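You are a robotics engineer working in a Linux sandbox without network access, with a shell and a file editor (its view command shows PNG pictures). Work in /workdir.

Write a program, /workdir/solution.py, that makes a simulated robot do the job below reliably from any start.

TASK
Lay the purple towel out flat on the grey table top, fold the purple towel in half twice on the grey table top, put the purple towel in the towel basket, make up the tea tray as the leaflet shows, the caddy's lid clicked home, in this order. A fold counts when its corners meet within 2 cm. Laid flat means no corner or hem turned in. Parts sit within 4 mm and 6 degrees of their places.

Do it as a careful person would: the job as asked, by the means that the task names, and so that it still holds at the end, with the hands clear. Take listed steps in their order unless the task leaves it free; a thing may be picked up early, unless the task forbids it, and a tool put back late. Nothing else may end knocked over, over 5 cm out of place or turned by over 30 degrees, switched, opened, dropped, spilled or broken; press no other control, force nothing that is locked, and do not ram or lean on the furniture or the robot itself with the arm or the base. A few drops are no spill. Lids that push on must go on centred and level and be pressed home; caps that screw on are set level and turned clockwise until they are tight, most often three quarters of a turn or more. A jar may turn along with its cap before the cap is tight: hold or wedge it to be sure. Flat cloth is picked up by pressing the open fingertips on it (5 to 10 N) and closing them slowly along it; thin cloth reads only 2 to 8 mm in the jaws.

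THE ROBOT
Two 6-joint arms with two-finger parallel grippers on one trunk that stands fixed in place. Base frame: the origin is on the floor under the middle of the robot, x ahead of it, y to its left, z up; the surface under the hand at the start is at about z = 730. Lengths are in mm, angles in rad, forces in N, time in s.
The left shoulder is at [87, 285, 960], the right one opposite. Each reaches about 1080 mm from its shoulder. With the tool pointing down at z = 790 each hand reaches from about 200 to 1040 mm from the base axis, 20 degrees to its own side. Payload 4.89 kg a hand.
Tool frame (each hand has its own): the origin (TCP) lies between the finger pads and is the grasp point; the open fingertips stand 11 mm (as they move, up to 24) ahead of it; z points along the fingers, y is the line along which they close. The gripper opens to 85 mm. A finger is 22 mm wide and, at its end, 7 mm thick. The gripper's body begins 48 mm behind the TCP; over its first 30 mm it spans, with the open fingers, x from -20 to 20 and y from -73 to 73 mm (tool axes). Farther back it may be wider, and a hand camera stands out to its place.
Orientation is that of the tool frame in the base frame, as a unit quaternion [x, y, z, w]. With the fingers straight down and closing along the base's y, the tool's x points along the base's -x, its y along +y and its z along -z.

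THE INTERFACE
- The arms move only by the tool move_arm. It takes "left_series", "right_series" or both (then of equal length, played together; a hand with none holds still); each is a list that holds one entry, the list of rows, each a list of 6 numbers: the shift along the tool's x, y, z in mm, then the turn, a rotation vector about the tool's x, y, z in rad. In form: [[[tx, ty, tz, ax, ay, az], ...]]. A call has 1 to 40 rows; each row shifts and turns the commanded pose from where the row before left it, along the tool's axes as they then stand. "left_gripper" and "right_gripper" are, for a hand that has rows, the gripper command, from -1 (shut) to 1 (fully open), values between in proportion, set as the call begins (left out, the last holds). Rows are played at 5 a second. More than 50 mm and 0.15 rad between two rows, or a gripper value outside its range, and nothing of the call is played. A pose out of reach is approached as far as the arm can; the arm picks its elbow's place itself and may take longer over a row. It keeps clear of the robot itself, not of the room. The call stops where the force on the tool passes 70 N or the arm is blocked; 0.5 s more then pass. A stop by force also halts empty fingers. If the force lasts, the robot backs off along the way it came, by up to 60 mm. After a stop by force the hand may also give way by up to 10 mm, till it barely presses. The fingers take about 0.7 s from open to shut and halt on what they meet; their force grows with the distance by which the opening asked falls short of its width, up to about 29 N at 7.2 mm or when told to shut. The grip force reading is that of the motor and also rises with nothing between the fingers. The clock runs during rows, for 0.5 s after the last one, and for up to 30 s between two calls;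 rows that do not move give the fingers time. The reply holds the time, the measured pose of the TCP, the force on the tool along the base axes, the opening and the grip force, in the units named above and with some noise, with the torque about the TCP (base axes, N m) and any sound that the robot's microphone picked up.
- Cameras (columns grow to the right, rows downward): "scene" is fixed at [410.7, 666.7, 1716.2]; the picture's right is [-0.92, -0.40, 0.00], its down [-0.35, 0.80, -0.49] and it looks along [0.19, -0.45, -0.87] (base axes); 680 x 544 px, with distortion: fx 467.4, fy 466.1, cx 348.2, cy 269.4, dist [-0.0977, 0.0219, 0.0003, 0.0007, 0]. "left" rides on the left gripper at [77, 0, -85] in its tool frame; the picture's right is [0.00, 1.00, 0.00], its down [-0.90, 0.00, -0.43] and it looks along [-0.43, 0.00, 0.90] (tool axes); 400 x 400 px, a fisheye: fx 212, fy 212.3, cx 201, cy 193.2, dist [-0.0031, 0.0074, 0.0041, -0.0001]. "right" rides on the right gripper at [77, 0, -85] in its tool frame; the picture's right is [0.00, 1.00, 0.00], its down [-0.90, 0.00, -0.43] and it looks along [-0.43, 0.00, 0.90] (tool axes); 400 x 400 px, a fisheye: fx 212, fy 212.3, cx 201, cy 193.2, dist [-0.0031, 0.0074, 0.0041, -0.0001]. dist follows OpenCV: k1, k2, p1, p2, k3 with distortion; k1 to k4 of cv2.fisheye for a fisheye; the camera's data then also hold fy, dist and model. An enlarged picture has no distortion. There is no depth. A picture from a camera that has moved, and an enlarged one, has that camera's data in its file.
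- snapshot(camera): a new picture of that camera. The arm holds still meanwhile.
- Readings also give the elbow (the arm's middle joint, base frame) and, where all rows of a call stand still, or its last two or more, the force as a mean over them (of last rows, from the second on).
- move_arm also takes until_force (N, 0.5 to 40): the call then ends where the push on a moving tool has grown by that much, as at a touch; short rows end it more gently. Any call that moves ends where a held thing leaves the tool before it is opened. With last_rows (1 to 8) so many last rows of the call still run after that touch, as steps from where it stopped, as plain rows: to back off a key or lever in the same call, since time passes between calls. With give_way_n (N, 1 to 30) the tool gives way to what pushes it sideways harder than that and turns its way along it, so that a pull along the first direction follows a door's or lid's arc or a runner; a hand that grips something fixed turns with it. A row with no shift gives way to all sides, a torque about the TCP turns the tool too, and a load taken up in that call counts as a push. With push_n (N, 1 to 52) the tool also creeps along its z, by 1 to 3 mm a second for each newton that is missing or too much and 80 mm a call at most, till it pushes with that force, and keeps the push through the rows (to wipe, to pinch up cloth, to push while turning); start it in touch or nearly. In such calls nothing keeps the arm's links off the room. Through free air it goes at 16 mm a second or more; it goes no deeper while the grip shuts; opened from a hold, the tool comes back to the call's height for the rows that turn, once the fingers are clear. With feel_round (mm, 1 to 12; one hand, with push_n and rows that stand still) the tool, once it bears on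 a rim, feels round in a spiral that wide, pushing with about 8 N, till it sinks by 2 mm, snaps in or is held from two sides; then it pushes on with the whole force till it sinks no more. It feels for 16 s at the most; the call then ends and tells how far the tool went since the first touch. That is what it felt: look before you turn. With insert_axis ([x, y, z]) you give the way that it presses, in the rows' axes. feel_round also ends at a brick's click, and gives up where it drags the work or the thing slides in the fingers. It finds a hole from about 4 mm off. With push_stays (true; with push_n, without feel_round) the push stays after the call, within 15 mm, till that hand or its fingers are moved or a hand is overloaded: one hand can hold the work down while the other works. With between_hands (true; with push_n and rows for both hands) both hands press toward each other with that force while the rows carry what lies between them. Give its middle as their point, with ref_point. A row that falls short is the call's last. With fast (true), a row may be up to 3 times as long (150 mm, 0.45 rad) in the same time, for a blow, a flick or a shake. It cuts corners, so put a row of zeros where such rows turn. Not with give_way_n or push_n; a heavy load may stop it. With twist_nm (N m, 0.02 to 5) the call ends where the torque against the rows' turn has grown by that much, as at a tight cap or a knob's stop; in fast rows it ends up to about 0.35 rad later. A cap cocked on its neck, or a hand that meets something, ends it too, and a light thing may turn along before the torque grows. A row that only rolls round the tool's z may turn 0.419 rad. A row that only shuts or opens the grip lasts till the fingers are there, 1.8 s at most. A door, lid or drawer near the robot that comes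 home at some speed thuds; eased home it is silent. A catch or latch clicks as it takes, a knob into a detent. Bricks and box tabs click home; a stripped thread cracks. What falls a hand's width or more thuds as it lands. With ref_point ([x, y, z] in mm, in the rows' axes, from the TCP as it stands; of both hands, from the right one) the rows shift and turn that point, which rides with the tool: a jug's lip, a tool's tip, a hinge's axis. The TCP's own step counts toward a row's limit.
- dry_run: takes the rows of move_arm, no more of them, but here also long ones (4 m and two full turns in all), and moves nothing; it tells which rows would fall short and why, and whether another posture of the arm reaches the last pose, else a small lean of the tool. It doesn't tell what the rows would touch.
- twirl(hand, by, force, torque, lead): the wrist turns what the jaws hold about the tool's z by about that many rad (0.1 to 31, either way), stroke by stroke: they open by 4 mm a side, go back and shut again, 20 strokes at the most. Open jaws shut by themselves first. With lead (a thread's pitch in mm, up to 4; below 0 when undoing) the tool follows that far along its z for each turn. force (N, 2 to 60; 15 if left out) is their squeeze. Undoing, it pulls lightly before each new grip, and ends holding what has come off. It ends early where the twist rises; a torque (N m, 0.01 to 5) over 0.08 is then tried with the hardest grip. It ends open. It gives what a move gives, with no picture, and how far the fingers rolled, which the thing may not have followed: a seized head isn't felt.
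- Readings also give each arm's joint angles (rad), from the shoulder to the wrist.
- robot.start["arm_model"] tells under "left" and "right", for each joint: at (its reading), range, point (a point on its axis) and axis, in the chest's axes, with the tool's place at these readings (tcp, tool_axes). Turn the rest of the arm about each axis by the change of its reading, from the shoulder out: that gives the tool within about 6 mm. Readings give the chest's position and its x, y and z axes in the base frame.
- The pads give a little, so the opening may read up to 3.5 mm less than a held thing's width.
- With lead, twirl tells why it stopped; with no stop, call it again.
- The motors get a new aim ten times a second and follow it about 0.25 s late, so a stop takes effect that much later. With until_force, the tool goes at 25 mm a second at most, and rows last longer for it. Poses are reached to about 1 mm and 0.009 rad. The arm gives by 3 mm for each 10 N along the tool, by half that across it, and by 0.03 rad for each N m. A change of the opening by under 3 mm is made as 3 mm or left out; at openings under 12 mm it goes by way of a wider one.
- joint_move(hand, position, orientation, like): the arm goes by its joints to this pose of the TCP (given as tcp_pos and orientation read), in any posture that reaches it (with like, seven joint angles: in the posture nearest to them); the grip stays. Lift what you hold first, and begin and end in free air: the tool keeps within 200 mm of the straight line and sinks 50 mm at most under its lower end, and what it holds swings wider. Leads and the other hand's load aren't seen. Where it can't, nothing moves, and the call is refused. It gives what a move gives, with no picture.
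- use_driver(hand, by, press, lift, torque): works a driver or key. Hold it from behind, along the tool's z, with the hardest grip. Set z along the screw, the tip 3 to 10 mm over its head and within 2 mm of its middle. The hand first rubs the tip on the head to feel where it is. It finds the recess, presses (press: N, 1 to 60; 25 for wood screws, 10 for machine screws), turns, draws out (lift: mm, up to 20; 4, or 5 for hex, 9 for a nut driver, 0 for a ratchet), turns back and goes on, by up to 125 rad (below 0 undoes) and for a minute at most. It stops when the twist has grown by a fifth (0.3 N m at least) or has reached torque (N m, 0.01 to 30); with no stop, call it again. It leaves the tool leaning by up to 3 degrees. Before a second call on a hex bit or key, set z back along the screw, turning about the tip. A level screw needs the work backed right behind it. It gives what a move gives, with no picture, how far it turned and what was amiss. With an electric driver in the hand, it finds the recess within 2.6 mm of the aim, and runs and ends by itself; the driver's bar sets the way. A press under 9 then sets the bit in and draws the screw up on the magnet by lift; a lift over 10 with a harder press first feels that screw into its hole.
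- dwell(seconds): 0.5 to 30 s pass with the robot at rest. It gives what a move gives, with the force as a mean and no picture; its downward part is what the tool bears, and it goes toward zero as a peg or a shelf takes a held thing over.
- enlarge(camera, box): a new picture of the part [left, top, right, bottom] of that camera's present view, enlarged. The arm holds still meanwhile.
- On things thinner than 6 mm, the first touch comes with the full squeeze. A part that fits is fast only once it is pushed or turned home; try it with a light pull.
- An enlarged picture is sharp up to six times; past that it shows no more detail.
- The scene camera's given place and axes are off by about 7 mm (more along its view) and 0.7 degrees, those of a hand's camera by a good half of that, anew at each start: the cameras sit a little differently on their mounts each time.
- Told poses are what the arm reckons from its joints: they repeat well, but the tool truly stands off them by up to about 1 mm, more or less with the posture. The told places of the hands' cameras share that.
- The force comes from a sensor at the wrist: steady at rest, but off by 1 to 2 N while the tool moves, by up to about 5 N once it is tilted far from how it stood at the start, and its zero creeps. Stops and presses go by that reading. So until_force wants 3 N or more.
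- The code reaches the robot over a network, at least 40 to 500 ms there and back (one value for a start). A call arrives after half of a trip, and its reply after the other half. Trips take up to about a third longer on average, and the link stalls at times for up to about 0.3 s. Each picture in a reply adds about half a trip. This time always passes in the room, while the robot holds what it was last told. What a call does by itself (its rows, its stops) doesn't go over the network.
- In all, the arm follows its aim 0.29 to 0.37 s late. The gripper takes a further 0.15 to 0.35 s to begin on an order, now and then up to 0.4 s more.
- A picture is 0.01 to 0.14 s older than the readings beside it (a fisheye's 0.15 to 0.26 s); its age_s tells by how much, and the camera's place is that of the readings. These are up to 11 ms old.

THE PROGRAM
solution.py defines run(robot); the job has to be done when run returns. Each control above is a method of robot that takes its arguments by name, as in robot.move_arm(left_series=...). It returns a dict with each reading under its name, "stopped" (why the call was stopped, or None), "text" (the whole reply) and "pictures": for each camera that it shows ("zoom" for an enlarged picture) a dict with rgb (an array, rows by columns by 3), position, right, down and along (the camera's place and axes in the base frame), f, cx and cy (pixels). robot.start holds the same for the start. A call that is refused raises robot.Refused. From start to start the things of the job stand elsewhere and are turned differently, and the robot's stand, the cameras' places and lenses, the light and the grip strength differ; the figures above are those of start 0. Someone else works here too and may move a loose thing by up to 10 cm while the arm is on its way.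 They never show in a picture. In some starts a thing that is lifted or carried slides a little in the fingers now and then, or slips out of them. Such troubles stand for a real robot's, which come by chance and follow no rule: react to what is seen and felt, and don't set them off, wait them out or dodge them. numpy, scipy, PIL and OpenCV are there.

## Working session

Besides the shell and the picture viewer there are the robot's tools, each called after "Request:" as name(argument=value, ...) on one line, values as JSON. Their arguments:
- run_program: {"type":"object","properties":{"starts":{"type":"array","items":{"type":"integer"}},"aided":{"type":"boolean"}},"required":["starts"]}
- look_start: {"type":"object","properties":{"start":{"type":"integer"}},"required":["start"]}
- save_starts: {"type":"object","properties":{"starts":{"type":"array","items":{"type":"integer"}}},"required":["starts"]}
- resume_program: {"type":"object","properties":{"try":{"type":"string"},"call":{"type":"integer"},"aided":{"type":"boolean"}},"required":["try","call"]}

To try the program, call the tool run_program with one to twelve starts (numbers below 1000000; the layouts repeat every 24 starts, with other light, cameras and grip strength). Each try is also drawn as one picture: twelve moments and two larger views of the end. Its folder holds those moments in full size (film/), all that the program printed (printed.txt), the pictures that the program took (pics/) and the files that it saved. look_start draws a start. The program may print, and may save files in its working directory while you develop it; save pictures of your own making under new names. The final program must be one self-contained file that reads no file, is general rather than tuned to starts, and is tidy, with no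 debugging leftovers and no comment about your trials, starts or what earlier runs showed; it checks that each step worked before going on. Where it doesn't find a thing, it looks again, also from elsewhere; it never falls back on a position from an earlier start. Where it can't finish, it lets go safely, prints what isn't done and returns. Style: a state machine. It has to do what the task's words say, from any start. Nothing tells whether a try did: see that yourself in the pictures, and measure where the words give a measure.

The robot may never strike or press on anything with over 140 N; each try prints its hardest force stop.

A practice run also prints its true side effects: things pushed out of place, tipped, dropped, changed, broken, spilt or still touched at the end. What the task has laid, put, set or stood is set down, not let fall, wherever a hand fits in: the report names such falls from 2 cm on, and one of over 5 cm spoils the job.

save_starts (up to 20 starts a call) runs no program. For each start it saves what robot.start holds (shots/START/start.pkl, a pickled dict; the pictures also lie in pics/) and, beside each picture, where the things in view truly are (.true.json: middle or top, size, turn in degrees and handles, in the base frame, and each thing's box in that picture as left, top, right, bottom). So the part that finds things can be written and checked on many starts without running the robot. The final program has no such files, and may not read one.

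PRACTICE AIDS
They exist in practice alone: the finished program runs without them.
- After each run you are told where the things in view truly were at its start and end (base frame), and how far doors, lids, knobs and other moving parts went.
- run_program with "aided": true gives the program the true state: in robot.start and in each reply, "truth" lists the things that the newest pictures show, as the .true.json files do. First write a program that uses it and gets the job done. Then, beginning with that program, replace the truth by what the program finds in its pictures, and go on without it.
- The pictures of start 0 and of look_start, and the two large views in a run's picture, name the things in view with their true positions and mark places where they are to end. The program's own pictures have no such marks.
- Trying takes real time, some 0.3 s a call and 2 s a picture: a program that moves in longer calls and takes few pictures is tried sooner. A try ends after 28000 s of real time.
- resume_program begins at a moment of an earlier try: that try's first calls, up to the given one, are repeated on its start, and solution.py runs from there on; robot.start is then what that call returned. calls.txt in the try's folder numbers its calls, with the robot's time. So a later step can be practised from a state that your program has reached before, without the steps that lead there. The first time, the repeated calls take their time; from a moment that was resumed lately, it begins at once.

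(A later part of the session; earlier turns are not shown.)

```bash
cd /workdir; cat src/d_plan.py src/e_parts.py
```

```text
# ------------------------------------------------------------------ planning

LIFT = 115.0
PEEK = 55.0
UNROUND = ("teapot", "sweet", *LYING)


@dataclass
class Grasp:
    """A way to hold a part: the tool's pose with the part at the origin."""

    pose: np.ndarray
    steady: bool
    cost: float = 0.0
    opening: float = FULL_OPEN

    def at(self, place):
        return carried(self.pose, np.zeros(4), place)

    def stood_up(self, kind):
        """This hold on a lying part, once the part has been turned onto its foot."""
        turn = rotation([0, -np.pi / 2, 0])
        foot = np.array([LYING[kind][1][0][0], 0, BUILDS[kind].tip_z])
        return replace(self, pose=pose_from(turn @ (self.pose[:3] - foot), turn @ tool_axes(self.pose)))


@dataclass
class Move:
    part: Part
    side: str
    grasp: Grasp
    target: np.ndarray


def grasps(kind):
    """All ways to hold a kind of part. Only steady ones serve to seat it or to stand it up."""
    build, found = BUILDS[kind], []
    if kind == "teapot":
        # It is wider than the jaws: they pinch its sloping shoulder, best opposite to the handle.
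        for direction, flip in product((-135, *range(-50, 150, 15)), (1, -1)):
            tip = at_height(heading(direction) * 34, build.tip_z)
            found.append(Grasp(tip_pose(tip, build.width, direction - 90 * flip, 0, 28 * flip), True,
                               15 * abs(heading(direction + 5)[0])))
        return found
    if kind in LYING:
        for yaw, lean, roll in product((0, 180), range(-45, 46, 15), (0, 25, -25)):
            steady = not roll and lean == (45 if yaw else -45)
            pose = tip_pose((8 * steady, 0, build.tip_z), build.width, yaw, lean, roll)
            found.append(Grasp(backed_off(pose, -9), steady, abs(lean) + abs(roll)))
        return found
    yaws = (0, 180, 20, -20, 160, 200, 35, -35, 145, 215) if kind == "sweet" else range(0, 360, 15)
    for yaw, lean in product(yaws, (0, 15, -15, 25, -25, 35, -35, 45, -45)):
        # The low corner of a leaning fingertip takes the place of its middle.
        sine = np.sin(np.radians(lean))
        tip = at_height(heading(yaw) * 6 * np.sign(lean), build.tip_z + 11 * abs(sine))
        askew = abs(wrap(yaw, 180)) if kind == "sweet" else 0
        for offset in ((-22, 0) if kind == "sweet" and not askew else (0,)):
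            steady = not lean and (kind != "sweet" or offset < 0)
            found.append(Grasp(tip_pose(tip + [offset, 0, 0], build.width, yaw, lean), steady,
                               abs(lean) + 1.5 * askew + 5 * (offset < 0)))
    return found


def peeking(pose, length):
    """The pose moved on until the camera, rather than the held part, is over the same spot."""
    return shifted(pose, at_height(heading(pose[3]) * length, 0.0))


def openings(kind):
    """How wide the jaws open to take a part and to let go of it."""
    width = BUILDS[kind].width
    taking, leaving = {"teapot": (20, 14), "sweet": (36, 7)}.get(kind, (22, 11))
    return min(width + taking, FULL_OPEN), width + leaving


class Planner:
    """Chooses the hand, the grasp and the spot for moving a part."""

    def __init__(self, rig, world):
        self.rig, self.world = rig, world

    def _cost(self, side, pose, width, discs, picking):
        """What a pose costs, or None if it is out of reach or too tight."""
        arm = self.rig.arms[side]
        above = [shifted(pose, UP * LIFT)] + [backed_off(pose, LIFT)] * picking
        if not all(arm.reaches(each) for each in (pose, *above)):
            return None
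        approach = (0, 25, 60) if picking and pose[4:].any() else (0,)
        gap = min(self.world.clearance(discs, backed_off(pose, back), width) for back in approach)
        return None if gap < 3 + 2 * picking else 0.08 * abs(arm.posture(pose)[2]) - 1.5 * min(gap, 18)

    def picks(self, part, place, discs, steady_only):
        """The ways to take a part from a place as (cost, hand, grasp), cheapest first.

        A part that was missed there may lie askew: wider jaws take it from another side, and only to set it down.
        """
        found, missed = [], self.world.missed_yaws(part.kind, place)
        widths = openings(part.kind)
        if missed and part.kind != "teapot":
            if steady_only:
                return []
            widths = (min(widths[0] + 20, FULL_OPEN), *widths)
        for side, grasp in product(SIDES, grasps(part.kind)):
            pose = grasp.at(place)
            repeats = sum(abs(wrap(pose[3] - yaw, 180)) < 35 for yaw in missed)
            for narrower, width in enumerate(widths if grasp.steady or not steady_only else ()):
                cost = self._cost(side, pose, width, discs, True)
                if cost is not None:
                    found.append((cost + grasp.cost + 15 * narrower + 40 * repeats, side, replace(grasp, opening=width)))
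                    break
        return sorted(found, key=lambda pick: pick[0])

    def _best_move(self, part, picks, target, discs, peek=0.0):
        """The cheapest pick that can put the part on a target and reach beyond it; round parts may turn."""
        round_part = part.kind not in UNROUND
        moves, tried = [], set()
        for pick_cost, side, grasp in picks:
            if round_part and (side, grasp.pose[4]) in tried:
                continue
            tried.add((side, grasp.pose[4]))
            for yaw in np.arange(0, 360, 10) if round_part else [target[3]]:
                place = np.array([*target[:3], yaw])
                pose = grasp.at(place)
                cost = self._cost(side, pose, openings(part.kind)[1], discs, False)
                if cost is not None and self.rig.arms[side].reaches(peeking(shifted(pose, UP * LIFT), peek)):
                    turn = abs(wrap(yaw - part.place[3]))
                    moves.append((pick_cost + cost + 0.02 * turn, Move(part, side, grasp, place)))
            if moves and (round_part or len(moves) > 3):
                break
        return min(moves, key=lambda move: move[0], default=(0, None))[1]

    def to_seat(self, part, seat, start=None):
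        """The move that seats a part or, if it lies on its side, stands it up on the spot."""
        discs, start = self.world.discs(without=part), part.place if start is None else start
        picks = self.picks(part, start, discs, True)
        if part.kind not in LYING:
            return self._best_move(part, picks, seat, discs, PEEK)
        for _, side, grasp in picks:
            if self._cost(side, grasp.stood_up(part.kind).at(start), openings(part.kind)[1], discs, False) is not None:
                return Move(part, side, grasp, start)
        return None

    def to_spot(self, part, keep_out=None, seat=None):
        """A move to bare table, outside a region; if a seat is given, to where it is one move away."""
        world = self.world
        discs = world.discs(without=part)
        picks = self.picks(part, part.place, discs, False)
        grid = np.mgrid[world.front:world.front + 500:20, world.right:world.left:20]
        spots = grid.reshape(2, -1).T
        radius = 2 + max(np.hypot(x, y) + reach for x, y, reach, _ in BUILDS[part.kind].discs)
        room = world.room(discs, spots) - radius
        usable = room > (12 if part.kind == "teapot" else 30)
        if keep_out is not None:
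            usable &= keep_out(spots) > radius
        tray_arm = self.rig.arms[self.rig.nearer(world.tray)]
        stretch = np.linalg.norm(spots - tray_arm.base[:2], axis=1)
        passed = np.rint((np.linspace(part.place[:2], spots, 12) - spots[0]) / 20).astype(int)
        blocked = (room[np.ravel_multi_index(passed.T, grid.shape[1:], mode="clip")] < 0).mean(1)
        costs = (np.linalg.norm(spots - part.place[:2], axis=1) * (0.3 + blocked) - 2 * np.minimum(room, 48)
                 + 250 * (stretch > 880) + np.maximum(stretch - 780, 0))
        turns = sorted(range(-180, 180, 20), key=abs) if part.kind in UNROUND else [0]
        reach = {side: self.rig.arms[side].base[:2] for _, side, _ in picks}
        tried = []
        for spot_ in spots[usable][np.argsort(costs[usable])]:
            if (all(distance(spot_, base) > 1050 for base in reach.values())
                    or any(distance(spot_, other) < 35 for other in tried)):
                continue
            tried.append(spot_)
            for turn in turns:
                target = np.array([*spot_, TABLE_Z, part.place[3] + turn])
                move = self._best_move(part, picks[:40], target, discs)
                if move and (seat is None or self.to_seat(part, seat, move.target)):
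                    return move
            if len(tried) > 80:
                break
        return None


# --------------------------------------------------------------------- parts

class Mover:
    """Takes parts from one place to another."""

    def __init__(self, rig, world):
        self.rig, self.world = rig, world
        self.holding = None
        self.held_width = 0.0

    def locate(self, move, askew):
        """Take a part's exact place from a picture made on the way to it, unless it lies too askew for that."""
        rig, part, side = self.rig, move.part, move.side
        hover = backed_off(move.grasp.at(part.place), LIFT)
        rig.make_way(side, hover)
        rig.travel({side: hover}, grip=move.grasp.opening, wait=3)
        view = rig.picture(side, part.place[:3] + UP * 25, 110 if part.kind == "teapot" else 70)
        sightings = spot(view, part.kind, part.place, 16)
        found = sightings[0][0] if sightings else confirm(view, part.kind, part.place)
        if found is None:
            KEEP_FAIL(view, part.kind, part.place)
            if askew:
                return
            raise Trouble(f"the {part.kind} is not where it was")
        if part.kind not in UNROUND:
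            found[3] = part.place[3]
        turn, part.place = abs(wrap(found[3] - part.place[3])), found
        if turn > 12:
            self.world.misses.pop()
            raise Replan(f"the {part.kind} is turned otherwise than was thought")

    def pick(self, move):
        rig, part, side = self.rig, move.part, move.side
        build, askew = BUILDS[part.kind], bool(self.world.missed_yaws(part.kind, part.place))
        self.world.misses.append((part.kind, part.place, move.grasp.at(part.place)[3]))
        for _ in range(2):
            self.locate(move, askew)
            pose = move.grasp.at(part.place)
            rig.go(side, backed_off(pose, 55), wait=2)
            still = confirm(rig.picture(side, part.place[:3] + UP * 25, 70), part.kind, part.place, 6)
            if askew or still is not None and distance(still, part.place) < 3:
                break
            NOTE("SECOND LOOK", part.kind, None if still is None else still[:2] - part.place[:2])
        if rig.go(side, pose, until_force=6) and np.linalg.norm(rig.pose(side)[:3] - pose[:3]) > (20 if askew else 3):
            rig.go(side, backed_off(rig.pose(side), 50))
            raise Trouble(f"the fingers met something on the way to the {part.kind}")
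        # The fingers centre the part between them; in the other directions it stays as they meet it.
        miss, closing = rig.pose(side)[:3] - pose[:3], tool_axes(pose)[:, 1]
        pose = shifted(pose, miss - closing * (miss @ closing))
        rig.grip([side], 0, wait=5)
        width = rig.width(side)
        if not (build.fills(width) or part.kind == "sweet" and 20 < width < 32 or askew and width > 3):
            raise Trouble(f"the {part.kind} is not properly between the fingers")
        self.world.misses.pop()
        move.grasp = replace(move.grasp, pose=carried(pose, part.place, np.zeros(4)))
        self.holding, self.held_width = move, width if askew else build.width
        rig.go(side, shifted(pose, UP * 20), speed=60)
        if part.kind == "sweet" and distance(part.place, self.world.seat(LEAFLET[-1])) < 15:
            rig.go(side, self.beside_handle(shifted(pose, UP * 20)), speed=60)
        self.check_hold()

    def check_hold(self):
        move, width = self.holding, self.rig.width(self.holding.side)
        as_taken = BUILDS[move.part.kind].fills(width) or abs(width - self.held_width) < 2
        if not as_taken or self.rig.squeeze(move.side) < 8:
            raise Slip(f"the {move.part.kind} has slid in the fingers")

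    def beside_handle(self, pose):
        """The teapot's handle overhangs the sweet's place; this pose is next to that and clear of it."""
        return shifted(pose, turned((0, -20, 0), self.world.tray[3]))

    def passing_height(self, move, pose, discs):
        """The least height of the tool at which hand and part clear what is under a pose."""
        place = carried(np.zeros(6), move.grasp.pose, pose)[:4]
        part = Part(move.part.kind, place).discs()
        part[:, 3] = place[2]
        hull = pose[:3] + gripper_points(BUILDS[move.part.kind].width) @ tool_axes(pose).T
        own = np.concatenate([part, np.insert(hull, 2, 0, axis=1)])
        apart = np.linalg.norm(own[:, None, :2] - discs[:, :2], axis=-1) - own[:, None, 2] - discs[:, 2]
        rises = (discs[:, 3] + 15 - own[:, None, 3])[apart < 20]
        return pose[2] + rises.max(initial=TABLE_Z + 20 - place[2])

    def way(self, move, goal):
        """A way for the held part to a pose, round what is on the table or closely over it."""
        world, arm = self.world, self.rig.arms[move.side]
        start, goal = self.rig.pose(move.side), arm.unwound(goal)
        discs, length = world.discs(without=move.part), distance(start, goal)
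        aside = np.array([*turned(unit(goal[:2] - start[:2]), 90), 0, 0, 0, 0])
        ways = []
        for bulge in ticks(min(length / 2, 240), 60):
            shares = np.linspace(0, 1, int((length + abs(bulge) + abs(goal[3] - start[3])) / 25) + 2)
            poses = start + np.outer(shares, goal - start) + np.outer(np.sin(np.pi * shares) * bulge, aside)
            heights = np.array([self.passing_height(move, pose, discs) for pose in poses])
            heights[-1] = max(heights[-1], goal[2])
            along = np.cumsum(np.linalg.norm(np.diff(poses[:, :2], axis=0, prepend=poses[:1, :2]), axis=1))
            poses[:, 2] = (heights - np.maximum(np.abs(along[:, None] - along) - 12, 0)).max(1)
            inside = poses[1:-1, :3]
            if abs(bulge) < 1 or (all(map(arm.reaches, poses[1:-1])) and (world.border_gap(inside) > 90).all()):
                ways.append((np.maximum(poses[:, 2] - move.grasp.pose[2] - TABLE_Z - 15, 0).sum(), list(poses)))
        return min(ways, key=lambda way: way[0])[1]

    def above(self, move, place):
        """The pose in which the part hangs over a place."""
        pose = move.grasp.at(place)
        clear = self.passing_height(move, pose, self.world.discs(without=move.part))
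        return with_height(pose, max(clear, pose[2] + 45, move.grasp.pose[2] + TABLE_Z + 60))

    def carry(self, move):
        """Bring the part to its target. True if it is held aside, so that the camera sees past it."""
        pose = self.above(move, move.target)
        peek = next((each for each in (peeking(pose, PEEK), peeking(pose, PEEK / 2))
                     if not pose[4] and self.rig.arms[move.side].reaches(each)), pose)
        way = self.way(move, peek)
        NOTE("way", [int(p[2] - move.grasp.pose[2] - TABLE_Z) for p in way])
        self.rig.make_way(move.side, *way)
        self.rig.go(move.side, *way, speed=150, wait=3)
        self.check_hold()
        return peek is not pose

    def touch_down(self, side, pose, start=22.0):
        """Lower a part from above a pose until it touches. Gives how far above the pose that was."""
        rig = self.rig
        rig.go(side, shifted(pose, UP * start), speed=120)
        heights = [*np.arange(start - 4, 8, -4), *np.arange(7.5, -12, -1.5)]
        if not rig.go(side, *[shifted(pose, UP * height) for height in heights], until_force=4):
            raise Trouble("the part found nothing to stand on")
        return rig.pose(side)[2] - pose[2]

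    def tip_in(self, side, pose, foot):
        """Put the far edge of the teapot's foot into its ring first, so that the ring guides it."""
        rig, far = self.rig, at_height(unit(foot[:2] - pose[:2]), 0.0)
        edge = foot + far * 28
        turn = rotation(np.cross(UP, far) * np.radians(7))
        tipped = pose_from(edge + turn @ (pose[:3] - edge), turn @ tool_axes(pose))
        early = self.touch_down(side, shifted(tipped, -far * 3), 24)
        lift = UP * (early + 0.8)
        rig.go(side, shifted(tipped, far + lift), shifted(pose, far + lift), speed=10)
        NOTE("tipped", early, rig.force(side))
        if not rig.go(side, shifted(pose, far * 0.3 + lift), shifted(pose, far * 0.3 - UP * 8), speed=7, until_force=4):
            raise Trouble("the part found nothing to stand on")
        return rig.pose(side)[2] - pose[2]

    def lower_into(self, move, step, place, start):
        """Lower the held part into its socket. On the rim, try aside, first where the rim pushes it."""
        rig, side = self.rig, move.side
        pose, unloaded = move.grasp.at(place), rig.force(side)
        if step.kind == "teapot":
            early = self.tip_in(side, pose, place[:3])
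        else:
            early = self.touch_down(side, pose, start)
        NOTE("seated", step.kind, early)
        if early < step.slack or early > step.rim + 2.5:
            return early < step.slack

        def sinks():
            rig.grip([side], 0, wait=6, push_n=5)
            NOTE("pecked", turned(rig.pose(side)[:3] - pose[:3], -pose[3]), turned(rig.force(side) - unloaded, -pose[3]))
            return rig.pose(side)[2] - pose[2] < step.slack

        if sinks():
            return True
        pushed = bearing(rig.force(side) - unloaded)
        for angle in pushed + np.array([0, 60, -60, 180, 120, -120]):
            over = with_height(pose, pose[2] + step.rim + 1.5)
            rig.go(side, with_height(rig.pose(side), over[2]), shifted(over, at_height(heading(angle) * 2.2, 0.0)), speed=30)
            if sinks():
                return True
        return False

    def release(self, move, place):
        rig, side = self.rig, move.side
        rig.grip([side], max(openings(move.part.kind)[1], rig.width(side) + 6), wait=4)
        self.holding = None
        move.part.place = np.array(place)
        pose = rig.pose(side)
        clear = backed_off(pose, 30) if move.part.kind == "teapot" else shifted(pose, UP * 30)
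        rig.go(side, clear, speed=80)
        rig.go(side, with_height(clear, rig.SAFE_Z))

    def park(self, move):
        """Set a part on a bare spot of the table."""
        self.pick(move)
        if self.carry(move):
            view = self.rig.picture(move.side, move.target[:3], 80)
            if view.share("plain", move.target[:3] + ring(0, 34, 0, 60)) < 0.6:
                raise Trouble("the spot for a part is no longer free")
        self.set_down(move, move.target)

    def set_down(self, move, place):
        pose, height = move.grasp.at(place), self.rig.pose(move.side)[2]
        self.rig.go(move.side, with_height(pose, height))
        NOTE("set down", move.part.kind, self.touch_down(move.side, pose, min(60, height - pose[2])))
        self.release(move, place)

    def stand_up(self, move):
        """Lift a part that lies on its side, turn it upright and set it down on the same spot."""
        part = move.part
        self.pick(move)
        lying, move.grasp = move.grasp, move.grasp.stood_up(part.kind)
        part.kind = upright(part.kind)
        self.rig.go(move.side, *[shifted(grasp.at(part.place), UP * 32) for grasp in (lying, move.grasp)], wait=3)
        self.check_hold()
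        self.set_down(move, part.place)

    def put_back(self):
        """Set a part that is still held back where it came from; it may hang lower than it did."""
        rig, move = self.rig, self.holding
        if move and rig.width(move.side) > 1.5:
            if distance(rig.pose(move.side), move.grasp.at(move.part.place)) > 5:
                way = self.way(move, self.above(move, move.part.place))
                rig.go(move.side, *[shifted(pose, UP * 20) for pose in way], speed=120)
            self.set_down(move, move.part.place)
        self.holding = None

    def seat(self, move, step):
        """Set a part into its place on the tray."""
        rig, side = self.rig, move.side
        self.pick(move)
        self.carry(move)
        socket = np.array([*move.target[:2], TABLE_Z + step.socket_z, self.world.tray[3]])
        view = rig.picture(side, socket[:3] + UP * SHAPES[step.socket].outline[0, :, 2].mean(), 65)
        socket = confirm(view, step.socket, socket, 5)
        if socket is None:
            raise Trouble(f"the place for the {step.kind} is not where it was")
        NOTE("socket", step.socket, socket[:2] - move.target[:2])
        nearer = unit(move.target[:2] - socket[:2]) * min(step.play, distance(move.target, socket))
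        place = np.array([*(socket[:2] + nearer), *move.target[2:]])
        pose, snaps = move.grasp.at(place), rig.snaps
        way_in = [with_height(pose, rig.pose(side)[2])]
        if step.kind == "sweet":
            beside = self.beside_handle(shifted(pose, UP * 17))
            way_in = [with_height(beside, rig.pose(side)[2]), beside, shifted(pose, UP * 17)]
        rig.go(side, way_in[0], wait=3)
        if way_in[1:] and rig.go(side, *way_in[1:], until_force=4):
            raise Trouble("the sweet met something on its way under the handle")
        if not self.lower_into(move, step, place, {"strainer": 42, "sweet": 17}.get(step.kind, 24)):
            rig.go(side, *way_in[::-1], speed=60)
            self.put_back()
            raise Replan(f"the {step.kind} does not go into its place")
        if step.kind == "outer lid":
            self.press_home(side, snaps)
            NOTE("pressed", rig.pose(side)[2] - pose[2], rig.snaps - snaps)
        self.release(move, place)

    def press_home(self, side, snaps):
        """Press the held lid down until the microphone has heard more than so many snaps."""
        for options in ({"push_n": 25}, {"push_n": 32, "feel_round": 3}):
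            self.rig.grip([side], 0, wait=6, **options)
            if self.rig.snaps > snaps:
                return
        raise Trouble("the caddy's lid did not click")

    def slide_tray(self, shift):
        """Pull the empty tray sideways by its wall."""
        rig, world = self.rig, self.world
        side = rig.nearer(world.tray)
        quarter = max(range(4), key=lambda each: heading(world.tray[3] + 90 * each)[1] * shift)
        outward = world.tray[3] + 90 * quarter
        wall = at_height(world.tray[:2] + heading(outward) * (TRAY_HALF[quarter % 2] - 2), TABLE_Z + 13.5)
        pose = tip_pose(wall, 4, wrap(outward - 90, 180))
        rig.make_way(side, pose)
        rig.travel({side: shifted(pose, UP * 40)}, grip=22)
        if rig.go(side, pose, until_force=6):
            raise Trouble("the fingers met something on the way to the tray's wall")
        rig.grip([side], 0, wait=5)
        if not 1 < rig.width(side) < 9:
            raise Trouble("the tray's wall is not between the fingers")
        rig.go(side, shifted(pose, (0, shift, 1)), speed=50)
        rig.grip([side], 22)
        rig.go(side, shifted(rig.pose(side), UP * 40))
        world.set_tray(world.tray + [0, shift, 0, 0])
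```

```bash
cd /workdir; cat src/f_towel.py
```

```text
# --------------------------------------------------------------------- towel

def heap_tips(outline):
    """The outline's points that stand out most, as (sharpness, point, outward direction)."""
    low = outline.min(0) - 70
    mask = np.zeros((outline.max(0) - low + 70).astype(int)[::-1], np.float32)
    cv2.fillPoly(mask, [np.round(outline - low).astype(np.int32)], 1.0)

    def cloth_round(radius):
        offsets = ring(0, radius, 0, 150)[:, :2]
        x, y = np.moveaxis(np.round(outline[:, None] + offsets - low).astype(int), -1, 0)
        return mask[y, x], offsets

    near, offsets = cloth_round(30)
    sharpness = 1 - near.mean(1) - cloth_round(65)[0].mean(1)
    tips = []
    for index in np.argsort(-sharpness):
        if sharpness[index] > 0.1 and all(distance(outline[index], tip[1]) > 45 for tip in tips):
            tips.append((sharpness[index], outline[index], -unit(near[index] @ offsets)))
    return tips[:6]


def rectangle_corners(outline, slack):
    """The corners of a four-sided outline, from near left round by near right; None if one is missing."""
    centre, _, angle = cv2.minAreaRect(outline.astype(np.float32))
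    angle = wrap(angle, 90)
    corners = []
    for signs in np.array([(-1, 1), (-1, -1), (1, -1), (1, 1)]):
        points = turned(outline - centre, -angle) * signs
        inward = points[points.sum(1).argmax()] - points
        hems = [points[(np.abs(inward[:, axis]) < slack) & (np.abs(inward[:, 1 - axis] - 22) < 14), axis]
                for axis in (0, 1)]
        if min(map(len, hems)) < 10:
            return None
        corners.append(centre + turned([np.median(hem) for hem in hems] * signs, angle))
    return np.array(corners)


def disorder(view, corners, z):
    """How much of the pattern inside a rectangle runs askew, in its worst quarter."""
    u, v = np.meshgrid(*[np.linspace(0.06, 0.94, 96)] * 2)
    points = np.stack([(1 - u) * (1 - v), u * (1 - v), u * v, (1 - u) * v], -1) @ corners
    light = cv2.GaussianBlur(view.sample(view.tones[..., 1], at_height(points, TABLE_Z + z)), (0, 0), 1.3)
    along, across = np.gradient(light)
    tensor = cv2.GaussianBlur(np.dstack([along * across, along ** 2 + across ** 2]), (0, 0), 2)
    tensor[..., 0] = 2 * np.abs(tensor[..., 0])
    quarters = cv2.resize(tensor, (2, 2), interpolation=cv2.INTER_AREA)
    return float((quarters[..., 0] / quarters[..., 1]).max())


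def side_lengths(corners):
    """The lengths of the near, right, far and left side."""
    return np.linalg.norm(corners - np.roll(corners, -1, 0), axis=1)


def corner_axes(corners):
    """The directions away from the robot and to the left, along a rectangle's sides."""
    left = unit(corners[0] - corners[1] + corners[3] - corners[2]
                + turned(corners[3] - corners[0] + corners[2] - corners[1], 90))
    return turned(left, -90), left


class Towel:
    """Spreads, folds and stows the towel."""

    NEAR_HEM = 34.0
    HANDS_APART = 248.0
    PAD_BEARING = 10.0
    # By the number of folds: the height of the edges, and the limits of the width and the depth.
    FORMS = [(5, (298, 332), (298, 332)), (10, (300, 338), (145, 164)), (14, (145, 180), (145, 174))]

    def __init__(self, rig, world):
        self.rig, self.world = rig, world
        self.zone = None
        self.holders = []
        self.folds = 0
        self.spreads = 0
        self.strokes = 0
        self.inset = 26.0
        self.loose_corner = None

    def middle(self):
        return (self.world.towel.min(0) + self.world.towel.max(0)) / 2

    def look(self, centre):
        """Take the towel's outline from a picture that shows all of it."""
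        rig, world = self.rig, self.world
        for radius, height in ((225, 430), (260, 490), (260, 490)):
            view = rig.look(rig.nearer(centre), centre, radius, height)
            outline, whole = towel_outline(view, centre, TABLE_Z + self.FORMS[self.folds][0], world.tray)
            if outline is None:
                break
            world.towel = outline
            if whole:
                KEEP(view, outline)
                return view
            centre = self.middle()
        raise Trouble("the towel is not where it was")

    def corners(self):
        return rectangle_corners(self.world.towel, 22 if self.folds else 12)

    def pleated(self, corners):
        """Whether the open towel is drawn in at a corner in a way that stroking may cure."""
        return not self.folds and self.strokes < 4 and 230 < side_lengths(corners).min() < 307

    def tidy(self, view, corners):
        """Whether the towel lies as it should after its folds, with nothing turned in."""
        outline = self.world.towel
        z, widths, depths = self.FORMS[self.folds]
        sides = side_lengths(corners)
        NOTE("tidy?", self.folds, corners.round().tolist(), sides, depth_inside(outline, corners),
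             area(outline) / area(corners), disorder(view, corners, z))
        if self.in_basket():
            widths = depths = (140, 186)
        return (all(low < length < high for length, (low, high) in zip(sides, (widths, depths) * 2))
                and depth_inside(outline, corners).min() > -13 - 3 * self.folds
                and area(outline) > 0.94 * area(corners)
                and disorder(view, corners, z) < 0.32)

    def overhang(self):
        """How far the towel stands out over the basket's rim."""
        basket = self.world.basket
        return box_gap(self.world.towel, basket, basket[3], BASKET_HALF).max()

    def in_basket(self):
        return self.overhang() < 15

    def approach(self, poses, width, start, push):
        """Come down on the cloth with open fingers until they press on it."""
        rig = self.rig
        rig.travel({side: shifted(pose, UP * 70) for side, pose in poses.items()}, grip=width)
        rig.move({side: [shifted(pose, UP * start)] for side, pose in poses.items()}, speed=120)
        rig.grip(poses, width, wait=3 + int(start / 3), push_n=push)
        self.holders = sorted({*self.holders, *poses})

    def pinch_hems(self, hems, width, inset, thickness, push=8):
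        """Pinch all layers at (point, outward): the outer finger slides on the table, the inner one stays."""
        rig = self.rig

        def pose(side, opening):
            point, outward = hems[side]
            facing = (1, -1 if side == "left" else 1) if thickness < 10 else (0, -1)
            yaw = max(bearing(outward) + np.array([-90, 90]), key=lambda each: heading(each) @ facing)
            tilt = np.arcsin(min(0.35 if thickness < 10 else 0.52, thickness / (opening + 7)))
            middle = point - outward * (inset - max(opening, 8) / 2)
            tip = at_height(middle, TABLE_Z + (opening / 2 + 7) * np.sin(tilt))
            return tip_pose(tip, opening, wrap(yaw), 0, -np.degrees(tilt) * (heading(yaw + 90) @ outward))

        self.approach({side: pose(side, width) for side in hems}, width, 4, push)
        openings_ = width * np.array([1, 0.66, 0.38, 0] if width < 50 else [1, 0.72, 0.5, 0.3, 0])
        for before, after in zip(openings_, openings_[1:]):
            steps = {side: (pose(side, after) - pose(side, before)) * [1, 1, 0, 1, 1, 1] for side in hems}
            rig.move({side: [rig.pose(side) + step] for side, step in steps.items()}, grip=after, wait=1,
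                     speed=max(np.linalg.norm(step[:2]) for step in steps.values()) * 1.7, push_n=push)
        self.tighten(hems, push)
        self.check_hold()

    def tighten(self, sides, push):
        """Soft cloth can halt the fingers before they squeeze; easing them and shutting again cures that."""
        for _ in range(2):
            weak = [side for side in sides if self.rig.squeeze(side) < 8]
            if weak:
                before = [(self.rig.width(side), self.rig.squeeze(side)) for side in weak]
                self.rig.grip(weak, 3.4, wait=5, push_n=push)
                self.rig.grip(weak, 0, wait=2, push_n=push)
                NOTE("tightened", before, [(self.rig.width(side), self.rig.squeeze(side)) for side in weak])

    def check_hold(self):
        if any(self.rig.width(side) < 1.5 for side in self.holders):
            raise Slip("the towel is not between the fingers")

    def lift_off(self, paths, **options):
        """Take open fingers off the cloth, which can feel to the hand like a slip."""
        self.holders = []
        try:
            self.rig.move(paths, speed=120, **options)
        except Slip:
            self.rig.move(paths, speed=120, **options)

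    def let_go(self, rise=80):
        poses = {side: self.rig.pose(side) for side in self.holders}
        self.rig.grip(poses, max(30, *map(self.rig.width, poses)))
        self.lift_off({side: [shifted(pose, UP * rise)] for side, pose in poses.items()})

    def lay_down(self):
        """After trouble, put a towel that is still held on the folding place."""
        if not self.holders:
            return
        if max(self.rig.pose(side)[2] for side in self.holders) > 900:
            self.lay_out(self.HANDS_APART - 30)
        else:
            self.rig.move({side: [with_height(self.rig.pose(side), min(self.rig.pose(side)[2], TABLE_Z + 70))]
                           for side in self.holders}, speed=100)
            self.let_go()

    def tip_grips(self):
        """Poses for both hands on the tips that most likely are neighbouring corners, else for one.

        The bulk should lie on the robot's side of the pair, or laying it out turns the held hem over.
        """
        rig, world = self.rig, self.world
        bulk = world.towel.mean(0)
        discs = world.discs(without="towel")
        options = {side: [] for side in SIDES}
        for (sharpness, point, outward), side in product(heap_tips(world.towel), SIDES):
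            yaw = bearing(outward) + (-90 if side == "left" else 90)
            pose = tip_pose(at_height(point - outward * self.inset, TABLE_Z + 6), 46, wrap(yaw))
            if (rig.arms[side].reaches(pose) and abs(pose[3]) < 135 and point[0] > world.front + 5
                    and world.clearance(discs, pose, 46) > 3):
                options[side].append((sharpness, pose))

        def overturns(left, right):
            return (bulk - right[:2]) @ turned(unit(left[:2] - right[:2]), 90) < -25

        pairs = [(a + b + distance(left, right) / 1500 - TUNE("flip", 0.4) * overturns(left, right), left, right)
                 for (a, left), (b, right) in product(options["left"], options["right"])
                 if left[1] - right[1] > 130 and distance(left, right) < TOWEL_SIDE - 15]
        if pairs and self.spreads % 4 != 3:
            return dict(zip(SIDES, max(pairs, key=lambda pair: pair[0])[1:]))
        singles = [(sharpness, side, pose) for side in SIDES for sharpness, pose in options[side]]
        if not singles:
            raise Trouble("no corner of the towel can be reached")
        _, side, pose = max(singles, key=lambda single: single[0])
        return {side: pose}

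    def side_by_side(self, x, y, z, splay, apart):
        """Poses for the holding hands round a point, turned toward each other by the splay."""
        signs = (1, -1) if len(self.holders) == 2 else (0,)
        return {side: np.array([x, y + sign * apart / 2, z, -sign * splay, 0, 0])
                for side, sign in zip(self.holders, signs)}

    def lead(self, stations, apart, **options):
        poses = [self.side_by_side(*station, apart) for station in stations]
        return self.rig.move({side: [each[side] for each in poses] for side in self.holders}, **options)

    def pinch_tips(self, grips):
        """Pinch the cloth at the poses and try the hold with a short lift; a poor hold is let go again."""
        rig = self.rig
        poses = list(grips.values())
        # Hands that are far apart close in on each other, so as not to stretch the cloth between them.
        give = unit(at_height(poses[-1] - poses[0], 0.0)) * 0.35 * (distance(poses[0], poses[-1]) > 255)
        self.approach(grips, 46, 16, 7)
        for before, after in ((46, 25), (25, 12), (12, 0)):
            rig.move({side: [shifted(rig.pose(side), sign * give * (before - after))]
                      for side, sign in zip(grips, (1, -1))}, speed=12, grip=after, wait=2, push_n=7)
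        self.tighten(grips, 7)
        low = {side: [shifted(rig.pose(side), UP * 3)] for side in grips}
        rig.move({side: [shifted(rig.pose(side), UP * 40)] for side in grips}, speed=80, wait=2)
        firm = all(rig.width(side) > 2.9 and rig.squeeze(side) > 5 for side in grips)
        NOTE("pinched", [(rig.width(side), rig.squeeze(side)) for side in grips])
        self.inset = 26.0 if firm else 34.0
        if not firm:
            rig.move(low, speed=80)
            self.let_go()
        return firm

    def spread(self):
        """Lift the towel by two corners and draw it onto the table over the front edge. Gives where it lies then."""
        rig, grips = self.rig, self.tip_grips()
        self.folds = 0
        rig.rest(*set(SIDES) - set(grips))
        if not self.pinch_tips(grips):
            return self.middle()
        self.spreads, self.strokes = self.spreads + 1, 0
        poses = [rig.pose(side) for side in grips]
        above = (*(np.mean(poses, 0)[:2] - [40, 0]), 1120 if len(grips) == 2 else 1230, 0)
        apart = min(distance(poses[0], poses[-1]), self.HANDS_APART)
        self.lead([above], apart, speed=140)
        if len(grips) == 2:
            taut = self.lead([above], self.HANDS_APART, until_force=5)
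            apart = distance(rig.pose("left"), rig.pose("right")) - 10 * taut
        self.check_hold()
        self.lay_out(apart)
        return self.zone

    def lay_out(self, apart):
        front, y = self.world.front, self.zone[1]
        high = max(self.rig.pose(side)[2] for side in self.holders)
        far = front + self.NEAR_HEM + 147 + self.HANDS_APART / 2
        self.lead([(front - 40, y, high, 0), (front - 40, y, 950, 0)], apart, speed=200, wait=2)
        self.lead([(front + 62, y, 860, 0), (front + 162, y, 800, 22), (far, y, 775, 45), (far, y, 760, 45)],
                  apart, speed=125)
        self.smooth_corners()
        self.let_go()

    def smooth_corners(self):
        """Open the fingers so that the inner ones hold the cloth down and the outer ones stroke the corners flat."""
        rig = self.rig
        outward = {side: at_height(heading(rig.pose(side)[3] + (90 if side == "left" else -90)), 0.0)
                   for side in self.holders}
        for before, after in ((6, 22), (22, 46)):
            rig.move({side: [shifted(rig.pose(side), outward[side] * (after - before) / 2)] for side in outward},
                     grip=after, wait=1, speed=(after - before) * 0.85)

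    def stroke(self, corners):
        """One hand holds the towel down while the other strokes its most drawn-in corner outward."""
        rig, sides = self.rig, side_lengths(corners)
        index = int(np.argmin(sides + np.roll(sides, 1)))
        side = "left" if index in (0, 3) else "right"
        corner, outward = corners[index], unit(corners[index] - corners.mean(0))
        yaw = wrap(bearing(outward) - 90, 180)
        start, end, hold = (tip_pose(at_height(corner + outward * along, TABLE_Z + 6), 0, yaw)
                            for along in (-TUNE("from", 70), 30, -280))
        hold[3] = 0
        self.strokes += 1
        self.approach({side: start, OTHER[side]: hold}, 0, 22, 4)
        rig.move({side: [with_height(end, rig.pose(side)[2])], OTHER[side]: [rig.pose(OTHER[side])]},
                 speed=35, push_n=TUNE("iron", 4))
        self.lift_off({each: [shifted(rig.pose(each), UP * 70)] for each in SIDES})

    def flip(self, flips, rise, lift=80):
        """Lead the pinched hems over in an arc. Flips are (start, end, yaw, lean) by hand."""
        self.rig.move({side: [tip_pose(at_height(start + (end - start) * (1 - np.cos(angle)) / 2,
                                                 TABLE_Z + 12 + rise * angle / np.pi + TUNE("h", 100) * np.sin(angle)),
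                                       0, yaw, lean) for angle in np.linspace(0, np.pi, 12)[1:]]
                       for side, (start, end, yaw, lean) in flips.items()})
        self.check_hold()
        self.folds += 1
        self.let_go(lift)

    def fold_first(self, corners):
        """Both hands bring the far corners onto the near ones.

        The upper layer goes a little to the left, as it will be the inner one of the second fold.
        """
        away, left = corner_axes(corners)
        hems, flips = {}, {}
        for side, far, near, sign, short in (("left", 3, 0, 1, TUNE("f1l", 45)), ("right", 2, 1, -1, TUNE("f1r", 55))):
            inward = -left * sign * 20
            hems[side] = (corners[far] + inward, away)
            flips[side] = (corners[far] + inward - away * 30,
                           corners[near] + inward + away * short + left * TUNE("skew", 10),
                           bearing(away) - 90 * sign, 0)
        self.pinch_hems(hems, 40, 34, 4)
        self.flip(flips, TUNE("z1", 4))

    def fold_second(self, corners):
        """Both hands, one behind the other, bring the right end of the strip onto the left one."""
        away, left = corner_axes(corners)
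        hems, flips = {}, {}
        for side, start, end, inward, lean in (("right", 1, 0, TUNE("in2", 25), 25), ("left", 2, 3, -22, 0)):
            hems[side] = (corners[start] + away * inward, -left)
            flips[side] = (hems[side][0] + left * 32, corners[end] + away * inward - left * TUNE("f2", 44),
                           bearing(away), lean)
        self.rig.rest("left")
        self.pinch_hems({"right": hems["right"]}, 44, 36, 8)
        start, _, yaw, lean = flips["right"]
        self.rig.go("right", tip_pose(at_height(start, TABLE_Z + 12), 0, yaw, lean))
        self.pinch_hems({"left": hems["left"]}, 44, 36, 8)
        self.flip(flips, TUNE("z2", 14), 50)
        self.loose_corner = corners[0]
        # The right hand is under the left forearm and leaves sideways.
        self.rig.move({"left": [shifted(self.rig.pose("left"), UP * 70)],
                       "right": [shifted(self.rig.pose("right"), (0, -220, 10))]})

    def open_corner(self, corners):
        """The folded towel's corner at which its four corners meet, and the direction from there to its middle."""
        corner = min(corners, key=lambda each: distance(each, self.loose_corner))
        return corner, unit(corners.mean(0) - corner)

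    def turn_pad(self, corners):
        """Slide the folded towel round under open fingertips until its open corner points at the robot."""
        rig = self.rig
        corner, inward = self.open_corner(corners)
        turn, goal = wrap(self.PAD_BEARING - bearing(inward)), self.zone + [-10, -55]
        for side, half_turn in product(SIDES[::-1], (0, 180)):
            start = tip_pose(at_height(corners.mean(0), TABLE_Z + 5), 74, bearing(inward) + half_turn)
            way = np.linspace(start, [*goal, start[2], start[3] + turn, 0, 0], 4)
            if all(map(rig.arms[side].reaches, way)):
                break
        else:
            raise Trouble("the folded towel cannot be reached")
        rig.make_way(side, *way)
        rig.travel({side: shifted(start, UP * 35)}, grip=74)
        rig.go(side, start, until_force=4)
        rig.go(side, *[with_height(pose, rig.pose(side)[2]) for pose in way[1:]], speed=50, push_n=6, wait=1)
        self.loose_corner = goal - heading(self.PAD_BEARING) * distance(corner, start)
        self.lift_off({side: [shifted(rig.pose(side), UP * 60)]}, grip=FULL_OPEN)
        return goal

    def landing(self):
        """The path on which the right hand lays the hanging towel along one of the basket's diagonals."""
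        basket, arm = self.world.basket, self.rig.arms["right"]
        stations = ((150, 252), (150, 165), (118, 116), (76, 73), (38, 42), (0, 22))
        paths = []
        for direction in wrap(basket[3] + 45 + 90 * np.arange(4)):
            path = [tip_pose(at_height(basket[:2] + heading(direction) * (ahead - 58), TABLE_Z + height),
                             12, direction - 90, 0, 25) for ahead, height in stations]
            short = max(distance(pose, arm.within(pose)) for pose in path)
            if short < 60 and all(arm.reaches(arm.within(pose), 0) for pose in path):
                paths.append((3 * short + abs(direction - self.PAD_BEARING), path))
        if not paths:
            raise Trouble("the basket cannot be reached")
        return min(paths, key=lambda path: path[0])[1]

    def stow(self, corners):
        """Lift the folded towel by its four corners and lay it into the basket."""
        rig, side, path = self.rig, "right", self.landing()
        corner, inward = self.open_corner(corners)
        rig.rest(OTHER[side])
        self.pinch_hems({side: (corner, -inward)}, 76, 62, 12, 16)
        rig.go(side, *[tip_pose(at_height(corner + inward * ahead, TABLE_Z + height), 12, bearing(inward) - 90, 0, roll)
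                       for ahead, height, roll in ((65, 28, 30), (72, 68, 25), (90, 138, 25), (100, 248, 25))],
               speed=100, wait=3)
        self.check_hold()
        rig.go(side, path[0], speed=130, wait=3)
        self.check_hold()
        rig.go(side, *path[1:], speed=80, wait=1)
        self.loose_corner = rig.pose(side)[:2]
        rig.grip([side], 30)
        clear = backed_off(rig.pose(side), 55)
        self.lift_off({side: [clear, shifted(clear, UP * 60)]})
```

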